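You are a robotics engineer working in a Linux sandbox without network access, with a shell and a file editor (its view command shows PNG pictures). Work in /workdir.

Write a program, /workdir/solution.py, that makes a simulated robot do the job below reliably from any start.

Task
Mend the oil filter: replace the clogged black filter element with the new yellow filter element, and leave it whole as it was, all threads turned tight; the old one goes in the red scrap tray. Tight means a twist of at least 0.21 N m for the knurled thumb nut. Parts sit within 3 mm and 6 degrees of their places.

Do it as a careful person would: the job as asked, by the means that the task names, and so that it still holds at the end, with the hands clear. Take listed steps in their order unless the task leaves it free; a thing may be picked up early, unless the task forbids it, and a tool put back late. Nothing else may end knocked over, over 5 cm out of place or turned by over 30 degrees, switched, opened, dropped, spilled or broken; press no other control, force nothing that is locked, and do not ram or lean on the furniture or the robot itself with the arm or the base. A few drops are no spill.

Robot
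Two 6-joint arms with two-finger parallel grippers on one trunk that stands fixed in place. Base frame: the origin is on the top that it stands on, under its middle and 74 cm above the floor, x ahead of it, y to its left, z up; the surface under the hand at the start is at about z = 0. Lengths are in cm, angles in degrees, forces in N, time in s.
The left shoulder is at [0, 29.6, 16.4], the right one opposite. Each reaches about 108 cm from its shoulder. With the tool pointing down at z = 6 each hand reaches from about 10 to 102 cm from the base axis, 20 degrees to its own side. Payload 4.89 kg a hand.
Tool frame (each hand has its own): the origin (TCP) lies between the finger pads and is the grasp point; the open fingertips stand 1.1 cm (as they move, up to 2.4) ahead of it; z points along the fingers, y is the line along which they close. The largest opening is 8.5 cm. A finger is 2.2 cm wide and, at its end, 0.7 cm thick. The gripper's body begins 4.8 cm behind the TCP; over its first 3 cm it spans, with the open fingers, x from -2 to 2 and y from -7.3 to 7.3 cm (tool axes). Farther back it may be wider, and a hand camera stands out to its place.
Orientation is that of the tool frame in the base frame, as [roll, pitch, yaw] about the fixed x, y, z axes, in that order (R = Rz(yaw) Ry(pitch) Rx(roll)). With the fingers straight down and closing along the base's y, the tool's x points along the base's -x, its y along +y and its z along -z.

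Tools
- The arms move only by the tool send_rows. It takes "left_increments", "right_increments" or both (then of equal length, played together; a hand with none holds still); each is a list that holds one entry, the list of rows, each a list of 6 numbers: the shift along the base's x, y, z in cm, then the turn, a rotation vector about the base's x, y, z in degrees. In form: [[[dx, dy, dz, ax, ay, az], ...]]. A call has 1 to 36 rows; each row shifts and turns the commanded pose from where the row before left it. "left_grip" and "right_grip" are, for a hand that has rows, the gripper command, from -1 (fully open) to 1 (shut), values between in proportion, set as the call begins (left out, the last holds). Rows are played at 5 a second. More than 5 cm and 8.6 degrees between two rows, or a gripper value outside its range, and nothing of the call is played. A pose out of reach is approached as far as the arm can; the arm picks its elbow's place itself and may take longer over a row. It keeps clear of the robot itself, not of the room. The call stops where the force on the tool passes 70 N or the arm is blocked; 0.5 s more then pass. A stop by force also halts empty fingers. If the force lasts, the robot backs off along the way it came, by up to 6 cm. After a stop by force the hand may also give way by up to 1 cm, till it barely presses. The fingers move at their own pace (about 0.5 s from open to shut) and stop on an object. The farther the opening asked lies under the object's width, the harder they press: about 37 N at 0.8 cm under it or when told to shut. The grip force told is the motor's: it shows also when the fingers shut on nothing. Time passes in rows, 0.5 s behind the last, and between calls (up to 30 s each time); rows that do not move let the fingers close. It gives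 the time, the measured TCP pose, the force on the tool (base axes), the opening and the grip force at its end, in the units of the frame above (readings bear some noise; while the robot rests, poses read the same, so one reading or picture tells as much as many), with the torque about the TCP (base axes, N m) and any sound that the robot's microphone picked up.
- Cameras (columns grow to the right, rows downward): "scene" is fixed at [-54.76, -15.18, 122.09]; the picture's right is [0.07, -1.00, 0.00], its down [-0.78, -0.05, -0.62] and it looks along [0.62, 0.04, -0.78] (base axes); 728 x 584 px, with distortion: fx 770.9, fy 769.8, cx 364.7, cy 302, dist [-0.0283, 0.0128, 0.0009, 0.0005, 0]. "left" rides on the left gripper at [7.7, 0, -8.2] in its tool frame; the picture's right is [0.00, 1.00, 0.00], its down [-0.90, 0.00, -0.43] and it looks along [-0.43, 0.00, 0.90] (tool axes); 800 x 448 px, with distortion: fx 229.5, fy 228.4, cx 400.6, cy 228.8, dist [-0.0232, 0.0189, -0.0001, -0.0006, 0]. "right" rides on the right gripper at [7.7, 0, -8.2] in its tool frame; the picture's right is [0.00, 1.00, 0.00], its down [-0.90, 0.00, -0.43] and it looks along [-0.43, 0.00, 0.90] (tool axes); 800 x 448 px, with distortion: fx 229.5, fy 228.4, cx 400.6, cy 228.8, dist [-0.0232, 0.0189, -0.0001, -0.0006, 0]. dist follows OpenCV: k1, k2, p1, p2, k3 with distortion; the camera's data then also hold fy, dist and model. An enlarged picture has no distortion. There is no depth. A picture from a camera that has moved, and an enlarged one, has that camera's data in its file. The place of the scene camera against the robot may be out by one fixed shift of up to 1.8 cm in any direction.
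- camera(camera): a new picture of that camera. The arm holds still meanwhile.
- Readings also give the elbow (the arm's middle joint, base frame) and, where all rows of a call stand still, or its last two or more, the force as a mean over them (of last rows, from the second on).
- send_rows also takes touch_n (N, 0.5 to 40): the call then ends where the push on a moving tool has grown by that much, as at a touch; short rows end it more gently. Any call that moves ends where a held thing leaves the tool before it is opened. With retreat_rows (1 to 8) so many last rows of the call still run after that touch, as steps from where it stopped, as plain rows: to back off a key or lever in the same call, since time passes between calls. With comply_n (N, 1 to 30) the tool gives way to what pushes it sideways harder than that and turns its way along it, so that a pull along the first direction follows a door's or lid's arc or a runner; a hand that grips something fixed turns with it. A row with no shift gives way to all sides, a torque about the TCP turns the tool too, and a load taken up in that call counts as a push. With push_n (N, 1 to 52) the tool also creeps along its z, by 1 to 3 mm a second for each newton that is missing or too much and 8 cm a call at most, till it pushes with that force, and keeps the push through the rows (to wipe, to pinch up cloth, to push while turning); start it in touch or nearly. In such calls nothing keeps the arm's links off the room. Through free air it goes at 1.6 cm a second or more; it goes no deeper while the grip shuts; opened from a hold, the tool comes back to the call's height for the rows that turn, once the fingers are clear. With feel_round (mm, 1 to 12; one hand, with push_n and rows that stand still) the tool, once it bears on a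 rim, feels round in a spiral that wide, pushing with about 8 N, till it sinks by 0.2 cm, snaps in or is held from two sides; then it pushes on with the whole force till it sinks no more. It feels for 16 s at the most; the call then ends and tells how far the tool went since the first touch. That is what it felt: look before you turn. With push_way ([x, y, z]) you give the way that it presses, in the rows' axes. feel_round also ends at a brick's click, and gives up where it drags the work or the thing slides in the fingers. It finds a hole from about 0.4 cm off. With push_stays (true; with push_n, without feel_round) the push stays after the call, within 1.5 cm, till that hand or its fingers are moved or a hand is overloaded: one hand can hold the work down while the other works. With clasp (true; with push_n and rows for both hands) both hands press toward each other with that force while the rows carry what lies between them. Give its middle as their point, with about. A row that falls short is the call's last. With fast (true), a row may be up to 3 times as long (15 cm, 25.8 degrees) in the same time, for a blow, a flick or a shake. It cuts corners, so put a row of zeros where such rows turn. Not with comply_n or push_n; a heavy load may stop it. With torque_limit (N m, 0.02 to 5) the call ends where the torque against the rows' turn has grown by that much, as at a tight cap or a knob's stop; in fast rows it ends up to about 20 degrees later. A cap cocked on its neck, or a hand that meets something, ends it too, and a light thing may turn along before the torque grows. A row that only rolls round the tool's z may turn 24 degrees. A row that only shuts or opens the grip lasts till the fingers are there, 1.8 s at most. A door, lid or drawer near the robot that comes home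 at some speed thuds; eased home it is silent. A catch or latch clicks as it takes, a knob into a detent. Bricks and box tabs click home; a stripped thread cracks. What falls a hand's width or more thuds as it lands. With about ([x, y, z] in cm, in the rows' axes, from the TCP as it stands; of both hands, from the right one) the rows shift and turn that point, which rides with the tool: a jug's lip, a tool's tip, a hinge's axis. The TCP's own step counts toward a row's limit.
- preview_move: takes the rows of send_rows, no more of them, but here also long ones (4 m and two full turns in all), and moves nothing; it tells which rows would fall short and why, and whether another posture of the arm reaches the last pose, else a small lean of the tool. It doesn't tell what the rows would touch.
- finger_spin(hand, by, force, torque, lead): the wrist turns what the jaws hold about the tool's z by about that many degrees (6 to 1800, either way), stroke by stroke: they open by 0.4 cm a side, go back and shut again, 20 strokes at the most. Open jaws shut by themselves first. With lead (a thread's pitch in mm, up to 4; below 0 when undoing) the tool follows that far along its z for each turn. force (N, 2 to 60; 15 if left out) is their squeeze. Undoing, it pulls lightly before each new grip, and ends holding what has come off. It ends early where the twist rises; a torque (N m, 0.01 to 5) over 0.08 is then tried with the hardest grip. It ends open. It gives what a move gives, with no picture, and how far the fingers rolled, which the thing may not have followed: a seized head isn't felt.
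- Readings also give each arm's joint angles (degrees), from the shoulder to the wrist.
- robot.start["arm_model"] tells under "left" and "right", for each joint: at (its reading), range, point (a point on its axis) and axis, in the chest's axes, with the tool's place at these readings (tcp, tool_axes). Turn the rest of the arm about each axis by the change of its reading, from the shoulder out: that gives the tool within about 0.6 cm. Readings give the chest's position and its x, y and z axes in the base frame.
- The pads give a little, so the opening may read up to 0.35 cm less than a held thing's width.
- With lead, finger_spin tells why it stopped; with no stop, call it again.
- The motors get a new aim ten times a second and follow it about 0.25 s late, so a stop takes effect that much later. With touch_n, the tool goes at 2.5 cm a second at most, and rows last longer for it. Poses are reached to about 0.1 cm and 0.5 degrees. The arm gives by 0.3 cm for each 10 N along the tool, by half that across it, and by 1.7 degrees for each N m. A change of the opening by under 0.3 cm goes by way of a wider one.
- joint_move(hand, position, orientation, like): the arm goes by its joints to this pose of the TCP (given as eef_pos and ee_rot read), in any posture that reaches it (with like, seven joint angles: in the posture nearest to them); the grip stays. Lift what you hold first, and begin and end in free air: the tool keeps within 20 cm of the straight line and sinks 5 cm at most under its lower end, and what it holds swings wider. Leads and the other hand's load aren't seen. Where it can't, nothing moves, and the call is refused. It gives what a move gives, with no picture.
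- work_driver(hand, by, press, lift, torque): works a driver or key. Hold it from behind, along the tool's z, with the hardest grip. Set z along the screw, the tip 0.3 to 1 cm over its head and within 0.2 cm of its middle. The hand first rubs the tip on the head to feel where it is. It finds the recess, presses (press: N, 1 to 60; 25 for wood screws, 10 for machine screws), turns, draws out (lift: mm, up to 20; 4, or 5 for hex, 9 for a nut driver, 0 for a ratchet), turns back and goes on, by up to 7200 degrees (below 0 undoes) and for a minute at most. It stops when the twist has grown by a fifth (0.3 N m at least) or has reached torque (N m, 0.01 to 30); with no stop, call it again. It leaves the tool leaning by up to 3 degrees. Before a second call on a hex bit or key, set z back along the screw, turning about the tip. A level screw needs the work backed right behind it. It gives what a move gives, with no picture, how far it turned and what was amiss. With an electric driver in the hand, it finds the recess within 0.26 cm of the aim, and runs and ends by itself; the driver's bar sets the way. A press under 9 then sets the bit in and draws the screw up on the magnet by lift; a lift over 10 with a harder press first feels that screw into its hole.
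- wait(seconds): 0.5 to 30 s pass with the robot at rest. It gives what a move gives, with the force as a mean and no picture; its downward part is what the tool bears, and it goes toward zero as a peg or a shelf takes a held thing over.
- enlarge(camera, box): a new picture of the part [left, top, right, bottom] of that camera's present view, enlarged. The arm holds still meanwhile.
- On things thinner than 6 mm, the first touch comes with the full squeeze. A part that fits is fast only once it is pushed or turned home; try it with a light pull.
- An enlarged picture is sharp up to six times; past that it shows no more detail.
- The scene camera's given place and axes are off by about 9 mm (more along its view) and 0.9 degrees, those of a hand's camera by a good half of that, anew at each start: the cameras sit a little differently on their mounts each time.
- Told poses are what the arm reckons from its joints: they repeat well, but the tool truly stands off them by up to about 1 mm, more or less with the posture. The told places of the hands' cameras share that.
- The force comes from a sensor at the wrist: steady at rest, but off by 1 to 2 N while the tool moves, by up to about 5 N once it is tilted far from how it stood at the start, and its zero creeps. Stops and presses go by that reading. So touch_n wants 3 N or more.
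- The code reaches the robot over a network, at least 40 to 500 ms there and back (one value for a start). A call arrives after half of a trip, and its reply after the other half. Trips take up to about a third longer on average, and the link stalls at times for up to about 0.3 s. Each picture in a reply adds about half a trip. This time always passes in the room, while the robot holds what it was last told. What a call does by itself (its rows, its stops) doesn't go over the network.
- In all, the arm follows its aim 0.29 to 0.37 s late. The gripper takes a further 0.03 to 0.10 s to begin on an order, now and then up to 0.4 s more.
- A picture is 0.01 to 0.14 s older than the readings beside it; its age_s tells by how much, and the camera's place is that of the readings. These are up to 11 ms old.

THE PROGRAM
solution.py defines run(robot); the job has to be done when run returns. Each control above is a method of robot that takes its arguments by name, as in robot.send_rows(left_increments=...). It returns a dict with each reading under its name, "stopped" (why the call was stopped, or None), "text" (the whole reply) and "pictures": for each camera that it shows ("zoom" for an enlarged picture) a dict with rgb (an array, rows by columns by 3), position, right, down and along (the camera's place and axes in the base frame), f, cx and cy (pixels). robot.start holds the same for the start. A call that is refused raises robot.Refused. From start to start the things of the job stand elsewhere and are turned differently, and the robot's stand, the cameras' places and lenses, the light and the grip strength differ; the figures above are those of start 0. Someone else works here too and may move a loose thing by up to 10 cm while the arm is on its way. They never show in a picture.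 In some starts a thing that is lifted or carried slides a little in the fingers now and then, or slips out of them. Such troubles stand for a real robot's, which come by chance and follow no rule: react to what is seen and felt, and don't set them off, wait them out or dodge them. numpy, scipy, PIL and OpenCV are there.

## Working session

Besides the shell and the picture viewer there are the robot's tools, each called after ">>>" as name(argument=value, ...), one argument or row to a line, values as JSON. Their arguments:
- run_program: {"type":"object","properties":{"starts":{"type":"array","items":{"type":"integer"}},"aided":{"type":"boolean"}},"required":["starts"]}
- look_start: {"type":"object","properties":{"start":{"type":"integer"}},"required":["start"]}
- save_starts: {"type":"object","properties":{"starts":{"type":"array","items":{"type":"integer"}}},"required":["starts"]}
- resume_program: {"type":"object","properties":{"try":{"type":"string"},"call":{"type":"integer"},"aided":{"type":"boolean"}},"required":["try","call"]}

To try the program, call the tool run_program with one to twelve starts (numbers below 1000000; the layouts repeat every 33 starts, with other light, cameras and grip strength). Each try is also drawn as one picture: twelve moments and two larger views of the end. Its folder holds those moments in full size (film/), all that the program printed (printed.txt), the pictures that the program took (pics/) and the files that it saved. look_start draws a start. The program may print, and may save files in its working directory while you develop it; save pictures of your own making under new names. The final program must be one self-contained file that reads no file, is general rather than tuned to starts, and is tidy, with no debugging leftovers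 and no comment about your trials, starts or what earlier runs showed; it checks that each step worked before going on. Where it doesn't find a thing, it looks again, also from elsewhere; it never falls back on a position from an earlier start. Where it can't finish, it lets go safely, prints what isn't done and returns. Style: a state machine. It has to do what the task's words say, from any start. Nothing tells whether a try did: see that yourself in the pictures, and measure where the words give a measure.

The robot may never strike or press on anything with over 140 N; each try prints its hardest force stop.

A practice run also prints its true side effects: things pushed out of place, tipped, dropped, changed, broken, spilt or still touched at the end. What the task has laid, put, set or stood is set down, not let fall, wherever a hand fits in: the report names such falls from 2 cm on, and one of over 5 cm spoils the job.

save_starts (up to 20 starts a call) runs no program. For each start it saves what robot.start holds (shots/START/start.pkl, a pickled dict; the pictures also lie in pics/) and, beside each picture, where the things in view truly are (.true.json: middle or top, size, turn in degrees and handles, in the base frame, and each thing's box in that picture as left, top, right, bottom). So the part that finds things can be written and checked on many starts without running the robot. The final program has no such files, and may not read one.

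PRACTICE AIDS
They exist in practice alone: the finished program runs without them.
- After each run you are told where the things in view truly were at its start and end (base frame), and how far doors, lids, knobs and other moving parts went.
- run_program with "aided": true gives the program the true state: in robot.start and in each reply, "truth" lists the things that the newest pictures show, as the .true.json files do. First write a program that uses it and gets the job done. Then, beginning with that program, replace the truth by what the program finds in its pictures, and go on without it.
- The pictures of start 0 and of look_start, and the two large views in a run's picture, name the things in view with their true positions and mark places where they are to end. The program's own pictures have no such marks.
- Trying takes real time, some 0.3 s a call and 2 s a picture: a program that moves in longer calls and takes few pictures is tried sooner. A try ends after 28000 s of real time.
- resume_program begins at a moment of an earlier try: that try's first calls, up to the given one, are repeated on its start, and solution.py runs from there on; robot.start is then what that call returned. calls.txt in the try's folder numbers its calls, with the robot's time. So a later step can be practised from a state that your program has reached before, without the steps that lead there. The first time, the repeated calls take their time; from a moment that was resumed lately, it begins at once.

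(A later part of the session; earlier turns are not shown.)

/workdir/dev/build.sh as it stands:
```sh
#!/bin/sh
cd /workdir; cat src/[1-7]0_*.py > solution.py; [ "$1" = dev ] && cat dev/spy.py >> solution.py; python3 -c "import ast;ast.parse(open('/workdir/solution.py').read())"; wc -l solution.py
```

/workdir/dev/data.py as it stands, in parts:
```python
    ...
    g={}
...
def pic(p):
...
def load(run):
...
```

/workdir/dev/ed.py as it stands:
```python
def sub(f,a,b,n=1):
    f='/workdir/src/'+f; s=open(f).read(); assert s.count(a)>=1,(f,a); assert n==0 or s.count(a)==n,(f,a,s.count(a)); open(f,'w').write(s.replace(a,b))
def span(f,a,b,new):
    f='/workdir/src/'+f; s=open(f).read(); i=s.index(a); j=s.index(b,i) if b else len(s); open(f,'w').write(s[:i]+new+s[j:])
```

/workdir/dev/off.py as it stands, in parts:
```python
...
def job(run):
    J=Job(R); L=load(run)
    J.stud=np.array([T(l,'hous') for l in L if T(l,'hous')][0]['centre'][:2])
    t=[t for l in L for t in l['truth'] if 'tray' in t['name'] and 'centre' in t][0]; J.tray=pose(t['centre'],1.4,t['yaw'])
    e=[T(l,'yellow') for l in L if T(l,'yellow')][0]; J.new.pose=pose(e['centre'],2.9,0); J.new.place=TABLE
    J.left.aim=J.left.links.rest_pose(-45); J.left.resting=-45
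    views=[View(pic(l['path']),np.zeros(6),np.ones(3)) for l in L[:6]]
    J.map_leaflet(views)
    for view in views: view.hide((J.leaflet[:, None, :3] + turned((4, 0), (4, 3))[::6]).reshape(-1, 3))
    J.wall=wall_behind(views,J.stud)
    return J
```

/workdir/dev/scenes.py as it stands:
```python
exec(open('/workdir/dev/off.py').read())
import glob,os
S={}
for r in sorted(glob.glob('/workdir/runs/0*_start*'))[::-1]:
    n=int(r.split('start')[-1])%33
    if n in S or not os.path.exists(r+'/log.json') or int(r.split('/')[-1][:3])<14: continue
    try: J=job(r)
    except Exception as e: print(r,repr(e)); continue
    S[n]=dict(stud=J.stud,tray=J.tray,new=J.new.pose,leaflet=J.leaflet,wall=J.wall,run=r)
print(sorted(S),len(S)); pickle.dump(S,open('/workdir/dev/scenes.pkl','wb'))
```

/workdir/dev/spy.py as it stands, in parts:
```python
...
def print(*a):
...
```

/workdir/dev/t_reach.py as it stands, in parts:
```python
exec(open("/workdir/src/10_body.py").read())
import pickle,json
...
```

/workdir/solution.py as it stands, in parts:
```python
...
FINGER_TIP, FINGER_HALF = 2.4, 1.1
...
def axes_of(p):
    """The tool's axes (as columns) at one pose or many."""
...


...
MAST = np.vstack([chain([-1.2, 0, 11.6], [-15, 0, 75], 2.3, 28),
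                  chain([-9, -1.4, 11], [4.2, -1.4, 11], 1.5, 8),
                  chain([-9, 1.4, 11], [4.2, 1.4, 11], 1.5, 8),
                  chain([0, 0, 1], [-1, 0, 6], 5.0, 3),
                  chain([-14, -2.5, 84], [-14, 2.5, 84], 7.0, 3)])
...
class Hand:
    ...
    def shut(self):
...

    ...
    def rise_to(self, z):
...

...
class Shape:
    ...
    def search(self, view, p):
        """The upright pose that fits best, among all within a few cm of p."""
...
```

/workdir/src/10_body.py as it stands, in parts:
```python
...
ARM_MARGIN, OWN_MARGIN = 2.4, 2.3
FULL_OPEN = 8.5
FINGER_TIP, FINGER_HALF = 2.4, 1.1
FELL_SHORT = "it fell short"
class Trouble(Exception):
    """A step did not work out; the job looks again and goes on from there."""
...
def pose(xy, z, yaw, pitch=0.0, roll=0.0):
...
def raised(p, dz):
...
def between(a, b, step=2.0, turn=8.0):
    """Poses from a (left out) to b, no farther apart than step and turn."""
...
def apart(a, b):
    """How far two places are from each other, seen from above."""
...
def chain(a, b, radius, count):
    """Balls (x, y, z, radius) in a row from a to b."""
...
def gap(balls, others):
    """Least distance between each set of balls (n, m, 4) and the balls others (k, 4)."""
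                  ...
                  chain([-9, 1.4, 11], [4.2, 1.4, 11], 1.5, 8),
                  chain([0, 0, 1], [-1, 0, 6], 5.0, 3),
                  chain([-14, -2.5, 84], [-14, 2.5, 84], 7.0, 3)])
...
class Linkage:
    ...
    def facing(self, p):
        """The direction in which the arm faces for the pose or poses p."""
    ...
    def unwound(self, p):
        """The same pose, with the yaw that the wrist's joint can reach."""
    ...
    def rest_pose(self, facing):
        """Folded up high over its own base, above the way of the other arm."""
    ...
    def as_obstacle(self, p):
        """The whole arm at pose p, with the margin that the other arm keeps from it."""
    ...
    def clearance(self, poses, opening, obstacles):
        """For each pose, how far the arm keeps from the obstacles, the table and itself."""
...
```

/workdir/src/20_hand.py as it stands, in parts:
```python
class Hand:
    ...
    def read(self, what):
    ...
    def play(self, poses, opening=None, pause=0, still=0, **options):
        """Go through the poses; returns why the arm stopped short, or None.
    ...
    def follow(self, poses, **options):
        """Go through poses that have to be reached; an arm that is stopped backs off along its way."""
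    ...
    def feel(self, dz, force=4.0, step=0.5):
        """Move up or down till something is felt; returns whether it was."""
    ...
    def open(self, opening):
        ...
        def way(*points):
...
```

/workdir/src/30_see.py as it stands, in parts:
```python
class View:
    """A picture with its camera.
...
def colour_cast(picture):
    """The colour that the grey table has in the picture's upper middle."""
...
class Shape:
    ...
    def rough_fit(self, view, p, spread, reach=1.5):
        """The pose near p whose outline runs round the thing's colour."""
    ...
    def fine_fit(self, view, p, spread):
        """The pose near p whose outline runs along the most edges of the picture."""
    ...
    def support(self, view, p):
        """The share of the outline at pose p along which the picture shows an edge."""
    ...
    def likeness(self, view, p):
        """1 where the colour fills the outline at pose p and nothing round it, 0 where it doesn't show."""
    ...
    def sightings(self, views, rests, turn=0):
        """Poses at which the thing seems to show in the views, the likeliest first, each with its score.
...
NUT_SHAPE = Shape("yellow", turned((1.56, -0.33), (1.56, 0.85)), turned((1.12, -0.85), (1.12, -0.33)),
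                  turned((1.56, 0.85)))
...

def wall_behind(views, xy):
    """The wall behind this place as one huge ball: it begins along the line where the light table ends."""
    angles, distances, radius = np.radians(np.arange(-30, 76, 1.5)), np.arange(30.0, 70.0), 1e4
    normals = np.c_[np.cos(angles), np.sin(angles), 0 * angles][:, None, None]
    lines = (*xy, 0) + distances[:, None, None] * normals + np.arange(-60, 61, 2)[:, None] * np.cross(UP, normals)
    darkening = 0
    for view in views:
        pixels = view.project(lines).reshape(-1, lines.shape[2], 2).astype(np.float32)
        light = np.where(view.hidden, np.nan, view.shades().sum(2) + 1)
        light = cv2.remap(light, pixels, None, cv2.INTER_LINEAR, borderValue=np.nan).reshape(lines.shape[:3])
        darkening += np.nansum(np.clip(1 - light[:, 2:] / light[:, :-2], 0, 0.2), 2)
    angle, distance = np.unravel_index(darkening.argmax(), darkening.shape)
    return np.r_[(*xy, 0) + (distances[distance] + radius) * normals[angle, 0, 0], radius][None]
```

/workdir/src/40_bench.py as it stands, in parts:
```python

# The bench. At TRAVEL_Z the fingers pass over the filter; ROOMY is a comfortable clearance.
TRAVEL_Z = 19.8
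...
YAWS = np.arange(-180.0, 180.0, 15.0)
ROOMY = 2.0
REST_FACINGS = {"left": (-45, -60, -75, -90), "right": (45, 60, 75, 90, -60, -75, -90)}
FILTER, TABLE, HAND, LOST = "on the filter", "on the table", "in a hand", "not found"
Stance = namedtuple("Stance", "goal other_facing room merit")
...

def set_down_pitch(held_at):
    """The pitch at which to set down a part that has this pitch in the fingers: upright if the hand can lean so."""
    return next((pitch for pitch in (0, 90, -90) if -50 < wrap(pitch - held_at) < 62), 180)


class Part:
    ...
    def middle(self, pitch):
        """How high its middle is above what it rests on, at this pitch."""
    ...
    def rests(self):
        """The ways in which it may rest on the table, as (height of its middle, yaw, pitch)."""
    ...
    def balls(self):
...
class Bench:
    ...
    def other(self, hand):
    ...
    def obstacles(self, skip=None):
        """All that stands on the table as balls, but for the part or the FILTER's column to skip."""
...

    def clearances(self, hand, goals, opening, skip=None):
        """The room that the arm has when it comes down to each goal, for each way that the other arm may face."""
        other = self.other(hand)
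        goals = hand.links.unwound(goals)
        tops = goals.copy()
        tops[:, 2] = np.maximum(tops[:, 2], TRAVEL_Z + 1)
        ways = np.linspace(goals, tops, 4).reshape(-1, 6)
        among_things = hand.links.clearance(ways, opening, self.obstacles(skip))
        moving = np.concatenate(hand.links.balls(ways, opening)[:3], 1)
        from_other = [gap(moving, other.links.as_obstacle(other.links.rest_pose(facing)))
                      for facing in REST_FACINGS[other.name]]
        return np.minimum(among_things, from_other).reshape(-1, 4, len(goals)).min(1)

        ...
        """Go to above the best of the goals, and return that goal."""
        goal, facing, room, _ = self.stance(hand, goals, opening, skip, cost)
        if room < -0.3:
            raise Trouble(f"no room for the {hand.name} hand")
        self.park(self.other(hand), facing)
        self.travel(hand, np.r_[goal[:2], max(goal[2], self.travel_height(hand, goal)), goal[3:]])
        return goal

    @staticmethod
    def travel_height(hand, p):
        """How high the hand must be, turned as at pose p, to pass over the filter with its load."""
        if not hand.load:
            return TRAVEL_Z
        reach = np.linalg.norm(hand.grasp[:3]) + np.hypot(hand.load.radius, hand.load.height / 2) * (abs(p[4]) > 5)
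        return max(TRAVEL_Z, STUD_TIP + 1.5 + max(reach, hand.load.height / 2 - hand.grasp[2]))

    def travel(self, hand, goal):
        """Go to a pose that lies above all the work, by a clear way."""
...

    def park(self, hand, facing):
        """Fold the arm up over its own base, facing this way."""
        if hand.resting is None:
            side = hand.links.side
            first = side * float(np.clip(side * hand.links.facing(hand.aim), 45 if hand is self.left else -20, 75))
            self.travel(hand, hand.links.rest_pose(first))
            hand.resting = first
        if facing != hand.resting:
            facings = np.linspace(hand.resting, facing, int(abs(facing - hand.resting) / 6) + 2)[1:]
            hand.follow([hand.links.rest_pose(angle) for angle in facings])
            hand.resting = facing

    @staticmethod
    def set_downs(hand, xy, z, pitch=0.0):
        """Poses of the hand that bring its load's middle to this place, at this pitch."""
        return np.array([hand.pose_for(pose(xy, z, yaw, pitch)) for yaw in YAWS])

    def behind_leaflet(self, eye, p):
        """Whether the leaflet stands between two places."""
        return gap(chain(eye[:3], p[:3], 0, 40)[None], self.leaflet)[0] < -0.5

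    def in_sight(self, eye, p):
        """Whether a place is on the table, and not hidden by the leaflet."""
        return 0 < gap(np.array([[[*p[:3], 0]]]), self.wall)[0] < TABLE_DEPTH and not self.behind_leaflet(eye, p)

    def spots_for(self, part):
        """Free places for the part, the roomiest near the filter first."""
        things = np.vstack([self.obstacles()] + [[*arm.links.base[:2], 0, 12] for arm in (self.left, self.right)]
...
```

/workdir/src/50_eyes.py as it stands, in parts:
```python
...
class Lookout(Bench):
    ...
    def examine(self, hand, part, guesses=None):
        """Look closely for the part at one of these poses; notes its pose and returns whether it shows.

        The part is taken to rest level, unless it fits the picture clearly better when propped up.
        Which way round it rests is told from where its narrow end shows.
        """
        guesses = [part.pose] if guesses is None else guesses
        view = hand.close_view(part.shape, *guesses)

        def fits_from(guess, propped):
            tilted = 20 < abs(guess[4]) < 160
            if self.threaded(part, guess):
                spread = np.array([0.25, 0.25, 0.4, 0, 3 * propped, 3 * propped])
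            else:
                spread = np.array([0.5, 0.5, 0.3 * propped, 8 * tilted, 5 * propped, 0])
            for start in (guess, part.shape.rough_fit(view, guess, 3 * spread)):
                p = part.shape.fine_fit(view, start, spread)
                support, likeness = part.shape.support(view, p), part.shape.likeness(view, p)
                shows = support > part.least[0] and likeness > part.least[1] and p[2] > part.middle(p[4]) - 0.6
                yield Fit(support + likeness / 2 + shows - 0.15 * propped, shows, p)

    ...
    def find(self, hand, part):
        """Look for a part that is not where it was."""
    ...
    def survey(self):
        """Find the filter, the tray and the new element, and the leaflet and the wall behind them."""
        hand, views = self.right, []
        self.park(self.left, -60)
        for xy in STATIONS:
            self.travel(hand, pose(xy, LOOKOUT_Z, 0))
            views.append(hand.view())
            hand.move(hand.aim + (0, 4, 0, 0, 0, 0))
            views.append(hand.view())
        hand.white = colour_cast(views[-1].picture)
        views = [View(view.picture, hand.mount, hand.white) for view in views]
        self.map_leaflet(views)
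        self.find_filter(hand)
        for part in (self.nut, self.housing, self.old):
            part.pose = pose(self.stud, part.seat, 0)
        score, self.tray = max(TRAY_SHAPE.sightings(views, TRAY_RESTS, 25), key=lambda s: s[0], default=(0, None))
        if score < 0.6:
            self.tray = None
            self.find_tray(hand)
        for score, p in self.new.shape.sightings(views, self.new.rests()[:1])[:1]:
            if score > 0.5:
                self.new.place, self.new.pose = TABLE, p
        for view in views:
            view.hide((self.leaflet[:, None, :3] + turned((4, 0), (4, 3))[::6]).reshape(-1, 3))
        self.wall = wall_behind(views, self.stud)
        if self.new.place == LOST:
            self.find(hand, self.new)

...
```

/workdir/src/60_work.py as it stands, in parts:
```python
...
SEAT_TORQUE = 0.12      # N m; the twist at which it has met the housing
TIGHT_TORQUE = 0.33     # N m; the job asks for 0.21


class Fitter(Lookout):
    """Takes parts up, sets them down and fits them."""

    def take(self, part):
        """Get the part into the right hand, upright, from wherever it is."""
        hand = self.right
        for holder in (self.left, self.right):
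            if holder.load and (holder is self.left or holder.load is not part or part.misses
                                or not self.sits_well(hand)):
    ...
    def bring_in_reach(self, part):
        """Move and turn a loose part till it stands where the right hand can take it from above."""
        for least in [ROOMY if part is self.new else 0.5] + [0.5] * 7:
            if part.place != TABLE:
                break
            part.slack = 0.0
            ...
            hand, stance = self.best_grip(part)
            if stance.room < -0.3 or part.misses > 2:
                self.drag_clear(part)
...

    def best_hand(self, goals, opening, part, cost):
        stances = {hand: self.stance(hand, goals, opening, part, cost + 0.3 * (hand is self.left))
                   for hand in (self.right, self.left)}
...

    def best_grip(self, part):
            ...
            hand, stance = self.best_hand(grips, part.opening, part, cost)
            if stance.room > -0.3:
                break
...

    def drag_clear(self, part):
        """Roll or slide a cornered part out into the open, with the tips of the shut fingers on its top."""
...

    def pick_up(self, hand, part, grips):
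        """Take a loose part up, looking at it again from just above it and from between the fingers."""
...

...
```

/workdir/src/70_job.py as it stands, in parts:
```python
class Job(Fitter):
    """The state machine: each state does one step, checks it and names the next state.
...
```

```bash
cd /workdir; for s in 0 12 17 23 59 70 82 35; do echo "== $s"; grep -v "tightened" /tmp/fuzz/$s.txt | awk '!seen[substr($0,index($0," "))]++' | head -14 | cut -c1-230; done
python3 - <<'E'
import sys; sys.path.insert(0,'dev')
from ed import *
span('40_bench.py','    def park(self, hand, facing):','    @staticmethod\n    def set_downs','''    def park(self, hand, facing):
        """Fold the arm up over its own base, facing this way."""
        if facing == hand.resting:
            return
        side, first = hand.links.side, hand.resting
        if first is None:
            first = side * np.clip(side * hand.links.facing(hand.aim), 45 if hand is self.left else -20, 75)
        facings = np.linspace(first, facing, int(abs(facing - first) / 6) + 2)
        swing = [hand.links.rest_pose(angle) for angle in facings]
        self.make_way(self.other(hand), np.vstack([hand.links.as_obstacle(p) for p in swing]))
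        if hand.resting is None:
            self.travel(hand, swing[0])
        hand.resting = None
        if facing != first:
            hand.follow(swing[1:])
        hand.resting = facing

    def make_way(self, hand, space):
        """Draw a working arm back, if it has to, till it is clear of this space."""
        if hand.resting is not None or gap(hand.balls()[None], space)[0] + ARM_MARGIN > 0:
            return
        level = np.r_[hand.aim[:2], max(hand.aim[2], self.travel_height(hand, hand.aim)), hand.aim[3:]]
        goals = hand.links.unwound([level + (x, y, 0, 0, 0, 0) for x in range(-10, 31, 5) for y in range(-30, 31, 5)])
        room = hand.links.clearance(goals, hand.opening, np.vstack([self.obstacles(), space]))
        self.travel(hand, goals[(apart(goals, level) - 100 * np.minimum(room, ROOMY)).argmin()])

''')
E
```

```text
== 0
2 EVENT arm hits wall right [ 60.3 -44.3  37.2  -0.    0.    0. ] | look_round/rise_to/move
5 EVENT arm hits wall right [ 58.1 -42.6  40.   -0.    0.    0. ] | look_round/travel
47 MOVED new element [ 32.9 -13.1   2.9   0.    0.    0. ]
47 pick_up right new element [28.5 -8.   2.9  0.   0.   0. ] [ 28.5  -8.    4.8 195.    0.    0. ] 0.0
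51 Trouble: the new element is not where it was.
130 SLIP old element [31.  -5.6  2.9  0.   0.   0. ] | scrap_old_element/take/lift_off/feel
130 Trouble: the old element did not come up: the held thing left the tool.
135 pick_up right old element [31.  -5.6  2.9  0.   0.   0. ]  0.0
150 pick_up right new element [ 32.9 -13.1   2.9   0.    0.    0. ]  0.0
165 pick_up right housing [  40.   -26.     3.9 -105.     0.     0. ]  0.0
180 pick_up right thumb nut [  28.   -24.     0.8 -105.     0.     0. ]  0.0
188 SLIP thumb nut [  54.6  -27.2    1.6 -126.4   90.     0. ] | fit_nut/screw_down/take/pick_up/rise_to/move
188 Trouble: the right arm stopped: the held thing left the tool.
195 pick_up right thumb nut [  54.6  -27.2    1.6 -126.4   90.     0. ] [  54.   -28.     2.7 -126.4   45.     0. ] 0.0
== 12
1 EVENT arm hits wall left [46.6 -8.9 35.4  0.   0.1 -0. ] | look_round/rise_to/move
48 pick_up left new element [  2.4 -29.    2.9   0.    0.    0. ] [  2.4 -29.    4.8 -75.  -12.    0. ] 0.0
152 pick_up right new element [  24.    28.     2.9 -135.     0.     0. ]  0.0
167 pick_up right housing [ 18.  -18.    3.9 165.    0.    0. ]  0.0
175 SLIP housing [ 16.3 -22.7   2.9  38.3  90.    0. ] | fit_housing/fit/slide_on/take/pick_up/rise_to/move
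175 Trouble: the right arm stopped: the held thing left the tool.
180 pick_up right housing [ 16.3 -22.7   2.9  38.3  90.    0. ] [ 17.  -22.2   3.2  38.3  18.    0. ] 0.0
195 pick_up right housing [ 16.  -24.    2.9  75.   90.    0. ] [ 16.3 -23.    3.1  75.   45.    0. ] 0.0
204 SLIP housing [ 16.8 -19.    3.9   0.    0.    0. ] | fit_housing/fit/slide_on/take/bring_in_reach/set_aside/hover/travel
208 pick_up right housing [ 16.8 -19.    3.9   0.    0.    0. ]  0.0
223 pick_up right thumb nut [ 12.    2.    0.8 225.    0.    0. ]  0.0
281 Done: the new element is in, the nut is tight and the old element is in the tray.
== 17
1 EVENT arm hits wall left [46.6 -9.1 35.6 -0.1  0.   0. ] | look_round/rise_to/move
48 pick_up left new element [ -0.3 -30.4   2.9   0.    0.    0. ] [ -0.3 -30.4   4.8 -60.  -12.    0. ] 0.0
122 SLIP thumb nut [ 18.2 -11.3   0.8   0.    0.    0. ] | remove_nut/put_by/set_aside/stand/feel
122 Trouble: the thumb nut did not come down on its place.
153 pick_up right new element [ 18.    0.    2.9 -60.    0.    0. ]  0.0
168 pick_up right housing [  20.   -20.     3.9 -135.     0.     0. ]  0.0
183 pick_up right thumb nut [ 18.2 -11.3   0.8   0.    0.    0. ]  0.0
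241 Done: the new element is in, the nut is tight and the old element is in the tray.
== 23
47 pick_up left new element [  7.7 -20.5   2.9   0.    0.    0. ] [  7.7 -20.5   4.8 -45.    0.    0. ] 0.0
60 SLIP new element [  2.7 -30.8   2.2 158.1  90.    0. ] | get_element_ready/put_by/bring_in_reach/set_aside/hover/travel
60 Trouble: the left arm stopped: the held thing left the tool.
64 drag_clear new element [  2.7 -30.8   2.2 158.1  90.    0. ]
64 Trouble: no room for the left hand.
77 Not done: stopped at the step 'get element ready'.
77 The thumb nut is on the filter.
77 The housing is on the filter.
77 The old element is on the filter.
77 The new element is on the table.
== 59
47 MOVED new element [ 24.3 -30.1   2.9   0.    0.    0. ]
47 pick_up left new element [ 24.1 -33.9   2.9   0.    0.    0. ] [ 24.1 -33.9   4.8 -45.    0.    0. ] 0.0
54 Trouble: the new element is not where it was.
58 pick_up left new element [ 24.3 -30.1   2.9   0.    0.    0. ] [ 24.3 -30.1   4.8  60.    0.    0. ] 0.0
67 SLIP new element [ 36.5 -32.4   2.2 101.9  90.    0. ] | get_element_ready/put_by/bring_in_reach/set_aside/hover/travel
67 Trouble: the left arm stopped: the held thing left the tool.
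74 pick_up right new element [ 36.5 -32.4   2.2 101.9  90.    0. ] [ 36.4 -32.1   2.9 101.9 -18.    0. ] 0.0
88 SLIP new element [  1.9 -11.2   2.9   0.    0.    0. ] | get_element_ready/put_by/bring_in_reach/set_aside/stand/feel
88 Trouble: the new element did not come down on its place.
147 SLIP thumb nut [ -7.4  -3.4   1.6 -32.7  90.    0. ] | remove_nut/put_by/set_aside/hover/travel
147 Trouble: the right arm stopped: the held thing left the tool.
151 drag_clear thumb nut [ -7.4  -3.4   1.6 -32.7  90.    0. ]
151 Trouble: no room for the right hand.
164 Not done: stopped at the step 'remove nut'.
== 70
46 pick_up left new element [  3.3 -27.1   2.9   0.    0.    0. ] [  3.3 -27.1   4.8 -60.  -12.    0. ] 0.0
150 pick_up right new element [  12.     4.     2.9 -105.     0.     0. ]  0.0
162 SLIP new element [ -4.2 -21.6   2.9   0.    0.    0. ] | fit_new_element/fit/slide_on/lower/feel
162 Trouble: slipped out.
167 pick_up left new element [ -4.2 -21.6   2.9   0.    0.    0. ] [ -4.2 -21.6   4.8 -45.    0.    0. ] 0.0
183 SLIP new element [15.6  7.4  2.9  0.   0.   0. ] | fit_new_element/fit/slide_on/take/bring_in_reach/set_aside/stand/lower/feel
188 MOVED new element [11.8  5.6  2.9  0.   0.   0. ]
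188 pick_up right new element [15.6  7.4  2.9  0.   0.   0. ]  0.0
195 Trouble: the new element is not where it was.
199 pick_up right new element [11.8  5.6  2.9  0.   0.   0. ]  0.0
214 pick_up right housing [22.  22.   3.9 45.   0.   0. ]  0.0
229 pick_up right thumb nut [ 18.  -16.    0.8  15.    0.    0. ]  0.0
238 SLIP thumb nut [   8.1   -0.6    1.6 -114.1   90.     0. ] | fit_nut/screw_down/arc/hover/travel
238 Trouble: the right arm stopped: the held thing left the tool.
== 82
47 pick_up left new element [ 11.4 -28.5   2.9   0.    0.    0. ] [  11.4  -28.5    4.8 -105.   -12.     0. ] 0.0
121 SLIP thumb nut [ 12.3   3.8   1.6 -14.3  90.    0. ] | remove_nut/put_by/set_aside/stand/feel
121 Trouble: the thumb nut did not come down on its place.
126 MOVED thumb nut [  6.6   1.    1.6 -14.3  90.    0. ]
126 pick_up right thumb nut [ 12.3   3.8   1.6 -14.3  90.    0. ] [ 13.1   3.6   2.9 165.7 -32.    0. ] 0.0
129 Trouble: the thumb nut is not where it was.
133 pick_up right thumb nut [  6.6   1.    1.6 -14.3  90.    0. ] [  7.4   0.8   2.9 165.7 -32.    0. ] 0.0
136 EVENT fell short: mast right [  7.4   0.8  12.9 165.7 -32.    0. ] | remove_nut/put_by/bring_in_reach/pick_up/feel
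137 Trouble: the fingers met something on the way to the thumb nut.
141 drag_clear thumb nut [  6.6   1.    1.6 -14.3  90.    0. ]
141 Trouble: no room for the right hand.
145 EVENT fell short: mast right [  7.4   0.8  12.9 165.7 -32.   -0. ] | remove_nut/put_by/bring_in_reach/pick_up/feel
150 pick_up right thumb nut [  6.6   1.    1.6 -14.3  90.    0. ] [  7.9   0.6   2.5 -14.3  58.    0. ] 0.0
153 EVENT fell short: mast right [  7.9   0.6  11.9 -14.3  58.    0. ] | remove_nut/put_by/bring_in_reach/pick_up/feel
== 35
46 MOVED new element [  0.5 -24.5   2.9   0.    0.    0. ]
46 pick_up left new element [  6.6 -21.1   2.9   0.    0.    0. ] [  6.6 -21.1   4.8 -45.    0.    0. ] 0.0
53 Trouble: the new element is not where it was.
57 pick_up left new element [  0.5 -24.5   2.9   0.    0.    0. ] [  0.5 -24.5   4.8  -0.  -12.    0. ] 0.0
58 EVENT fell short: other arm right [ 16.6 -15.7  64.   39.8   0.    0. ] | get_element_ready/put_by/bring_in_reach/pick_up/hover/park
59 Trouble: the right arm stopped: it fell short.
60 pick_up left new element [  0.5 -24.5   2.9   0.    0.    0. ] [  0.5 -24.5   4.8 -90.    0.    0. ] 0.0
61 EVENT fell short: other arm left [  3.5 -22.8  19.8 -67.5   0.    0. ] | get_element_ready/put_by/bring_in_reach/pick_up/hover/travel
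62 Trouble: the left arm stopped: it fell short.
66 pick_up left new element [  0.5 -24.5   2.9   0.    0.    0. ] [   0.5  -24.5    4.8 -135.     0.     0. ] 0.0
67 EVENT fell short: other arm left [  4.1 -22.5  19.8 -67.5   0.    0. ] | get_element_ready/put_by/bring_in_reach/pick_up/hover/travel
69 pick_up left new element [  0.5 -24.5   2.9   0.    0.    0. ] [   0.5  -24.5    4.8 -105.     0.     0. ] 0.0
70 EVENT fell short: other arm left [  3.9 -22.6  19.8 -67.5   0.    0. ] | get_element_ready/put_by/bring_in_reach/pick_up/hover/travel
75 pick_up right new element [  0.5 -24.5   2.9   0.    0.    0. ] [  0.5 -24.5   4.8 -30.  -22.    0. ] 0.0
```

```bash
cd /workdir; cat > dev/t2.py <<'E'
exec(open('/workdir/dev/off.py').read())
SC=pickle.load(open('/workdir/dev/scenes.pkl','rb'))
for n,s in sorted(SC.items()):
    w=s['wall'][0]; d=w[:2]-s['stud']; print(n,'%.0f/%.0f'%(np.degrees(np.arctan2(d[1],d[0])),np.linalg.norm(d)-w[3]),end='; ')
print()
J=Job(R)
for f in ('302','309'):
    P=pic(f'/workdir/runs/034_start368/pics/{f}_zoom.png'); W=pic('/workdir/runs/034_start368/pics/300_left.png')
    v=View(P,np.zeros(6),colour_cast(W)); w=View(W,np.zeros(6),colour_cast(W))
    S=NUT_SHAPE.sightings([w],J.nut.rests(),20)
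    print([(round(s,2),p[:5].round(1).tolist()) for s,p in S if apart(p,(0,0))<8][:4])
    p0=[p for s,p in S if apart(p,(0,0))<8][0]
    for g0 in [p0]+[pose(p0,*r) for r in J.nut.rests()]:
        tilted=20<abs(g0[4])<160; spread=np.array([.5,.5,0,8*tilted,0,0])
        for st in (g0,NUT_SHAPE.rough_fit(v,g0,3*spread)):
            p=NUT_SHAPE.fine_fit(v,st,spread); print(f,p,round(NUT_SHAPE.support(v,p),2),round(NUT_SHAPE.likeness(v,p),2))
    break
E
python3 dev/t2.py; cat dev/probe.py | head -40
```

```text
0 -29/53; 1 0/45; 2 2/46; 3 0/46; 4 0/45; 5 0/46; 6 0/47; 7 0/46; 8 0/45; 9 0/47; 10 0/46; 11 0/45; 12 0/45; 13 -2/45; 14 0/47; 15 0/46; 16 0/45; 17 0/45; 18 0/47; 19 2/45; 20 0/45; 21 0/47; 22 0/46; 23 45/47; 24 0/45; 25 -2/46; 26 2/45; 27 0/45; 28 0/45; 29 0/45; 30 0/45; 31 0/47; 32 0/45; 
[(np.float64(0.58), [-0.7, -5.5, 1.6, 219.2, 90.0]), (np.float64(0.56), [-1.0, -5.2, 1.6, 43.7, 90.0]), (np.float64(0.56), [-1.0, -5.2, 1.6, 43.7, 90.0]), (np.float64(0.54), [-0.9, -5.5, 1.6, 303.3, 90.0])]
302 [ -0.64  -4.94   1.6  221.41  90.     0.  ] 0.46 0.35
302 [ -0.64  -4.95   1.6  221.46  90.     0.  ] 0.48 0.35
302 [-0.73 -4.71  0.85  0.    0.    0.  ] 0.58 0.51
302 [-0.73 -4.71  0.85  0.    0.    0.  ] 0.58 0.51
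302 [-1.06 -5.13  1.6  17.62 90.    0.  ] 0.41 0.39
302 [-0.95 -5.25  1.6  41.73 90.    0.  ] 0.48 0.53
302 [-0.97 -5.24  1.6  46.95 90.    0.  ] 0.5 0.54
302 [-0.95 -5.25  1.6  42.08 90.    0.  ] 0.51 0.53
302 [ -0.67  -5.4    1.6  102.42  90.     0.  ] 0.46 0.58
302 [-0.76 -5.35  1.6  84.29 90.    0.  ] 0.37 0.56
302 [ -0.46  -5.4    1.6  126.02  90.     0.  ] 0.43 0.53
302 [ -0.56  -5.35   1.6  116.6   90.     0.  ] 0.52 0.55
302 [ -1.35  -5.04   1.6  185.91  90.     0.  ] 0.33 0.33
302 [ -0.59  -4.91   1.6  225.98  90.     0.  ] 0.5 0.34
302 [ -0.66  -4.95   1.6  219.89  90.     0.  ] 0.44 0.35
302 [ -0.64  -4.94   1.6  221.4   90.     0.  ] 0.5 0.34
302 [ -0.44  -5.14   1.6  284.12  90.     0.  ] 0.45 0.44
302 [ -0.67  -4.58   1.6  260.92  90.     0.  ] 0.5 0.19
302 [ -0.21  -5.01   1.6  302.68  90.     0.  ] 0.4 0.27
302 [ -0.44  -5.14   1.6  284.09  90.     0.  ] 0.45 0.43
302 [ -0.71  -4.6    0.85   0.   180.     0.  ] 0.56 0.53
302 [ -0.72  -4.59   0.85   0.   180.     0.  ] 0.55 0.53

import re
def run(robot):
    sp=Spy(robot); s=Job(sp); R,L=s.R,s.L
    for h in (L,R): h.move(pose(h.aim,max(h.aim[2],38),0))
    s.park(L,-60)
    out=[]
    def probe(h,via,a,b,tag):
        poses=np.vstack([h.aim]+via+[a]+list(np.linspace(a,b,29)[1:]))
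        axes=axes_of(poses)
        turns=Rotation.from_matrix(axes[1:]@axes[:-1].transpose(0,2,1)).as_rotvec(degrees=True)
        rows=np.hstack([np.diff(poses[:,:3],axis=0),turns])
        t=robot.preview_move(**{h.name+"_increments":[rows.tolist()]})["text"]
        m=re.search(r"rows? (\d+)",t); k=int(m.group(1)) if m else None
        if len(out)<2 or (k and "body" not in t): print(t[:400])
        p=poses[k] if k else b
        i,mm,hd,rc=h.links.balls(p[None],h.opening); o=s.other(h).balls()
        cm=[gap(x,MAST)[0] for x in (mm,hd[:,:10],hd[:,10:16],hd[:,16:23],hd[:,23:26],hd[:,26:])]
        co=[gap(x,o)[0] for x in (mm,hd[:,:10],hd[:,10:16],hd[:,16:23],hd[:,23:26],hd[:,26:])]
        own=gap(hd,i[0])[0]
        names=["fore","wrist","knuckle","body","cam","finger"]
        print(tag,"k",k,p[:4].round(1),"mast",names[np.argmin(cm)],round(min(cm),1),"other",names[np.argmin(co)],round(min(co),1),"own",round(own,1))
        out.append(dict(h=h.name,p=p.tolist(),k=k,w=h.opening,o=s.other(h).aim.tolist()))
    s.travel(R,pose((22,-4),25,60)); R.open(4.8)
    for z in (9,14.4):
        for y in (-60,0,45,90,135,180):
            probe(R,[],pose((18,0),z,y),pose((4,0),z,y),"Rx")
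    for y in (-60,-20,30,90,150):
        probe(R,[],pose((10,-16),14.4,y),pose((0,-2),14.4,y),"Rd")
    for y in (0,60,120):
        probe(R,[],pose((20,-14),4.8,y),pose((12,-26),4.8,y),"Rown")
    probe(R,[],pose((28,-26),4.8,0),pose((18,-34),4.8,0),"Rown")
    for y in (0,90,180):
        probe(R,[pose((20,15),20,y)],pose((8,17),5.2,y),pose((4,31),5.2,y),"Rtray")
    s.park(R,-75)
    s.travel(L,pose((10,-15),25,-60)); L.open(6.8)
    for f in (-75,-90,-60,75):
        s.park(R,f)
        for y in (-15,-60,-105,-150) if f==-75 else (-15,-105):
            x=(-0.3,-30.4) if f<0 else (8.2,-26.9)
```

```bash
cd /workdir; cat > dev/probe2.py <<'E'


import re
def run(robot):
    s=Job(robot); R,L=s.right,s.left
    for h in (L,R): h.rise_to(max(h.aim[2],40))
    s.park(L,-60)
    s.travel(R,pose((16,-10),30,60)); R.shut()
    def probe(h,way,tag):
        poses=np.vstack([h.aim]+way); axes=axes_of(poses)
        turns=Rotation.from_matrix(axes[1:]@axes[:-1].transpose(0,2,1)).as_rotvec(degrees=True)
        t=robot.preview_move(**{h.name+"_increments":[np.hstack([np.diff(poses[:,:3],axis=0),turns]).tolist()]})["text"]
        m=re.search(r"rows? (\d+)",t); k=int(m.group(1)) if m else None
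        p=poses[k] if k else poses[-1]
        i,mm,hd,rc=h.links.balls(p[None],h.opening); names=["fore","wrist","knuckle","body","cam","link","finger"]
        parts=(mm,hd[:,:10],hd[:,10:14],hd[:,14:21],hd[:,21:24],hd[:,24:30],hd[:,30:])
        groups={'pole':MAST[:28],'bracket':MAST[28:44],'foot':MAST[44:47]}
        res={n:min((round(float(gap(x,b)[0]),1),nm) for x,nm in zip(parts,names)) for n,b in groups.items()}
        tip=p[:3]+axes_of(p)[:,2]*FINGER_TIP
        print(tag,"k",k,"tip r %.1f"%np.hypot(*tip[:2]),res,"own %.1f"%gap(hd,i[0])[0])
    for ang,lean in ((-90,20),(-90,45),(-45,30),(-45,60),(0,45),(0,60),(-135,45),(45,45)):
        out=np.array([np.cos(np.radians(ang)),np.sin(np.radians(ang)),0])
        way=[]
        for r in np.arange(13,0,-0.5):
            p=pose(r*out,1.2,ang+180,-lean) if True else 0
            p=R.links.unwound(p); p[:3]-=axes_of(p)[:,2]*FINGER_TIP; way.append(p)
        top=way[0].copy(); top[2]=25
        mid=np.r_[R.aim[:3],(R.aim[3:]+top[3:])/2]
        probe(R,[mid,top]+way,f"ang {ang} lean {lean} z-axis {axes_of(way[0])[:,2].round(1)}")
E
cat src/[1-7]0_*.py dev/probe2.py > solution.py; python3 -c "import ast;ast.parse(open('/workdir/solution.py').read())"
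```

```text
(no output)
```

>>> run_program(
  starts=[8],
  aided=true,
)

```text
start 8: the program ran to its end; ended at 15 s after 14 calls; force stops 0; side effects: none; picture: runs/035_start8/film.png
truly, at the start (base frame, cm): yellow filter element middle [25.9, -18.3, 2.9], turned 22.0 degrees; blue filter housing middle [31.0, -5.0, 8.1], turned -90.0 degrees; knurled thumb nut middle [31.0, -5.0, 12.8], turned -90.0 degrees; red scrap tray top [28.8, 14.6, 0.4], turned -89.0 degrees; leaflet middle [57.1, -18.3, 13.3], turned -90.0 degrees
truly, at the end (base frame, cm): yellow filter element middle [25.9, -18.3, 2.9], turned 22.0 degrees; blue filter housing middle [31.0, -5.0, 8.1], turned -90.0 degrees; knurled thumb nut middle [31.0, -5.0, 12.8], turned -90.0 degrees; red scrap tray middle [28.8, 14.6, 1.4], turned -89.0 degrees
ang -90 lean 20 z-axis [ 0.   0.3 -0.9] k 3 tip r 13.0 {'pole': (11.2, 'body'), 'bracket': (10.7, 'body'), 'foot': (7.3, 'finger')} own -3.4
ang -90 lean 45 z-axis [ 0.   0.7 -0.7] k 2 tip r 13.0 {'pole': (10.8, 'finger'), 'bracket': (15.4, 'finger'), 'foot': (16.6, 'finger')} own 1.0
ang -45 lean 30 z-axis [-0.4  0.4 -0.9] k 19 tip r 5.0 {'pole': (6.1, 'body'), 'bracket': (2.4, 'body'), 'foot': (-0.5, 'finger')} own 5.2
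ang -45 lean 60 z-axis [-0.6  0.6 -0.5] k 9 tip r 10.0 {'pole': (11.9, 'finger'), 'bracket': (9.0, 'finger'), 'foot': (4.9, 'finger')} own 2.4
ang 0 lean 45 z-axis [-0.7  0.  -0.7] k 19 tip r 5.0 {'pole': (8.3, 'finger'), 'bracket': (4.5, 'body'), 'foot': (-0.3, 'finger')} own 19.7
ang 0 lean 60 z-axis [-0.9  0.  -0.5] k 20 tip r 4.5 {'pole': (8.4, 'finger'), 'bracket': (5.7, 'link'), 'foot': (-0.6, 'finger')} own 21.6
ang -135 lean 45 z-axis [ 0.5  0.5 -0.7] k 19 tip r 5.0 {'pole': (6.6, 'link'), 'bracket': (2.3, 'knuckle'), 'foot': (-0.5, 'finger')} own 9.3
ang 45 lean 45 z-axis [-0.5 -0.5 -0.7] k 20 tip r 4.5 {'pole': (7.6, 'finger'), 'bracket': (4.3, 'knuckle'), 'foot': (-0.7, 'finger')} own 26.8
```

```bash
cd /workdir
python3 - <<'E'
import sys; sys.path.insert(0,'dev')
from ed import *
B,EY,W,S,BO='40_bench.py','50_eyes.py','60_work.py','30_see.py','10_body.py'
span(B,'    def clearances(self','    @staticmethod\n    def travel_height','''    def clearances(self, hand, goals, opening, skip=None, onward=0.0):
        """The room that the arm has when it comes down to each goal, for each way that the other arm may face.

        onward is a shift by which the hand goes on from the goal.
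        """
        other = self.other(hand)
        goals = hand.links.unwound(goals)
        tops = goals.copy()
        tops[:, 2] = np.maximum(tops[:, 2], TRAVEL_Z + 1)
        ways = np.vstack([*np.linspace(tops, goals, 7), goals + onward])
        among_things = hand.links.clearance(ways, opening, self.obstacles(skip))
        moving = np.concatenate(hand.links.balls(ways, opening)[:3], 1)
        from_other = [gap(moving, other.links.as_obstacle(other.links.rest_pose(facing)))
                      for facing in REST_FACINGS[other.name]]
        return np.minimum(among_things, from_other).reshape(len(from_other), -1, len(goals)).min(1)

    def stance(self, hand, goals, opening, skip=None, cost=0.0, onward=0.0):
        """The best of the goals to come down to from above."""
        other = self.other(hand)
        facings, goals = np.array(REST_FACINGS[other.name]), hand.links.unwound(goals)
        room = self.clearances(hand, goals, opening, skip, onward)
        merit = np.where(room < NO_ROOM, room - 10, np.minimum(room, ROOMY + 0.6)) - cost
        score = merit - 0.001 * np.abs(goals[:, 3] - hand.aim[3]) - 0.4 * (facings != other.resting)[:, None]
        way, best = np.unravel_index(score.argmax(), score.shape)
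        return Stance(goals[best], facings[way], room[way, best], merit[way, best])

    def take_stance(self, hand, stance):
        """Put the other arm out of the way and go to above the stance's goal; returns that goal."""
        goal = stance.goal
        if stance.room < NO_ROOM:
            raise Trouble(f"no room for the {hand.name} hand")
        self.park(self.other(hand), stance.other_facing)
        self.travel(hand, np.r_[goal[:2], max(goal[2], self.travel_height(hand, goal)), goal[3:]])
        return goal

    def hover(self, hand, goals, opening, skip=None, cost=0.0):
        """Go to above the best of the goals, and return that goal."""
        return self.take_stance(hand, self.stance(hand, goals, opening, skip, cost))

''')
sub(B,'ROOMY = 2.0\n','ROOMY, NO_ROOM = 2.0, -0.3\n')
sub(B,'# The bench. At TRAVEL_Z the fingers pass over the filter; ROOMY is a comfortable clearance.','# The bench. At TRAVEL_Z the fingers pass over the filter. A clearance of ROOMY is ample, one under NO_ROOM too small.')
sub(B,'def set_down_pitch(held_at):','''def tips_on(point, yaw, pitch, roll):
    """The pose that has the lowest edge of the shut fingers' tips on the point."""
    p = pose(point, point[2], yaw, pitch, roll)
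    axes = axes_of(p)
    p[:3] -= axes @ np.r_[-np.sign(axes[2, :2].round(3)) * (FINGER_HALF, FINGER_THICK), FINGER_TIP]
    return p


def set_down_pitch(held_at):''')
sub(BO,'FINGER_TIP, FINGER_HALF = 2.4, 1.1','FINGER_TIP, FINGER_HALF, FINGER_THICK = 2.4, 1.1, 0.7\nMAST_FOOT = 5.0')
sub(BO,'chain([0, 0, 1], [-1, 0, 6], 5.0, 3)','chain([0, 0, 1], [-1, 0, 6], MAST_FOOT, 3)')
sub(W,'if stance.room < -0.3 or part.misses > 2:','if stance.room < NO_ROOM or part.misses > 2:')
sub(W,'if stance.room > -0.3:','if stance.room > NO_ROOM:')
sub(W,'''    def best_hand(self, goals, opening, part, cost):
        stances = {hand: self.stance(hand, goals, opening, part, cost + 0.3 * (hand is self.left))''','''    def best_hand(self, goals, opening, part, cost, onward=0.0):
        stances = {hand: self.stance(hand, goals, opening, part, cost + 0.3 * (hand is self.left), onward)''')
span(W,'    def drag_clear(self, part):','    def pick_up(self','''    def best_drag(self, part):
        """The hand that can drag a cornered part toward the open, its stance at the drag's end, and the drag."""
        ways = np.c_[np.cos(np.radians(YAWS)), np.sin(np.radians(YAWS)), np.zeros((len(YAWS), 4))]
        things = np.vstack([self.obstacles(part)] + [[*arm.links.base[:2], 3, 9] for arm in (self.left, self.right)])
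        merits = sum(gap(part.balls() + far * ways[:, None, :4], things) for far in (2, 5))
        turns = np.array([(yaw, *lean) for lean in DRAG_LEANS for yaw in YAWS])
        for ahead in (-0.8, 0.8 * part.radius):
            for way in np.argsort(-merits)[:10:3]:
                point = np.r_[part.pose[:2] + (DRAG + ahead) * ways[way, :2], part.top()]
                cost = 0.5 * np.abs(np.sin(np.radians(turns[:, 0] - YAWS[way]))) + 0.03 * np.abs(turns[:, 1:]).sum(1)
                goals = np.array([tips_on(point, *turn) for turn in turns])
                hand, stance = self.best_hand(goals, 0.0, part, cost, -DRAG * ways[way])
                if stance.room > NO_ROOM:
                    return hand, stance, DRAG * ways[way]
        raise Trouble(f"no hand gets at the {part.name}")

    def drag_clear(self, part):
        """Roll or slide a cornered part out: the shut fingers come down in the open, reach in and press on its top."""
        part.slack, part.misses = 1.0, 0
        hand, stance, drag = self.best_drag(part)
        end = self.take_stance(hand, stance)
        hand.shut()
        if not hand.feel(end[2] + 1.2 - hand.aim[2], 4, 1.0):
            hand.play(between(hand.aim, hand.aim - drag, 1.0), touch_n=4)
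            hand.feel(-1.2 - min(part.top() - 0.8, 1.8), 4, 0.2)
            pressing = raised(hand.aim, -0.18)
            hand.play([pressing, *between(pressing, np.r_[end[:2], pressing[2:]], 0.4)])
        hand.rise_to(TRAVEL_Z)
        self.find(hand, part)

''')
sub(W,'''class Fitter(Lookout):''','''# Dragging a part out of a corner: how far, and the (pitch, roll) by which the hand may lean.
DRAG = 5.0
DRAG_LEANS = ((0, 0), (25, 0), (50, 0), (-25, 0), (0, 35), (0, -35))


class Fitter(Lookout):''')
sub(W,'the job asks for 0.21\n\n\n','the job asks for 0.21\n\n')
sub(EY,'''                shows = support > part.least[0] and likeness > part.least[1] and p[2] > part.middle(p[4]) - 0.6
''','''                least = part.least[0] * (0.65 if np.hypot(*p[:2]) < MAST_FOOT + part.radius - 0.5 else 1)
                shows = support > least and likeness > part.least[1] and p[2] > part.middle(p[4]) - 0.6
''')
sub(EY,'''        Which way round it rests is told from where its narrow end shows.
''','''        Which way round it rests is told from where its narrow end shows. The mast's foot may hide some of it.
''')
sub(S,'''def wall_behind(views, xy):
    """The wall behind this place as one huge ball: it begins along the line where the light table ends."""
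    angles, distances, radius = np.radians(np.arange(-30, 76, 1.5)), np.arange(30.0, 70.0), 1e4
''','''def wall_behind(views, xy, way):
    """The wall that lies about this way from a place, as one huge ball: it begins where the light table ends."""
    angles = np.arctan2(way[1], way[0]) + np.radians(np.arange(-45, 46, 1.5))
    distances, radius = np.arange(30.0, 70.0), 1e4
''')
sub(EY,'wall_behind(views, self.stud)','wall_behind(views, self.stud, (self.leaflet[:, :2] - self.stud).sum(0))')
E
sed -i 's/wall_behind(views,J.stud)/wall_behind(views,J.stud,(J.leaflet[:,:2]-J.stud).sum(0))/' dev/off.py; python3 dev/scenes.py; python3 dev/t2.py | head -1; awk 'length>120' src/*.py; grep -n "hand.open(FULL_OPEN)\|self.opening = " src/*.py
```

```text
[0, 1, 2, 3, 4, 5, 6, 7, 8, 9, 10, 11, 12, 13, 14, 15, 16, 17, 18, 19, 20, 21, 22, 23, 24, 25, 26, 27, 28, 29, 30, 31, 32] 33
0 46/46; 1 1/45; 2 3/47; 3 -0/46; 4 0/45; 5 0/47; 6 -1/46; 7 0/46; 8 3/47; 9 0/47; 10 0/46; 11 0/45; 12 1/46; 13 -1/46; 14 -0/46; 15 1/46; 16 -0/45; 17 1/46; 18 -1/47; 19 1/45; 20 1/46; 21 0/47; 22 0/46; 23 46/47; 24 -1/46; 25 1/46; 26 1/45; 27 0/45; 28 1/45; 29 -0/45; 30 -0/46; 31 0/47; 32 -0/45; 
src/20_hand.py:15:        self.opening = FULL_OPEN
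src/20_hand.py:41:            self.opening = opening or self.opening
src/20_hand.py:93:        self.opening = float(self.read("grip_width"))
```

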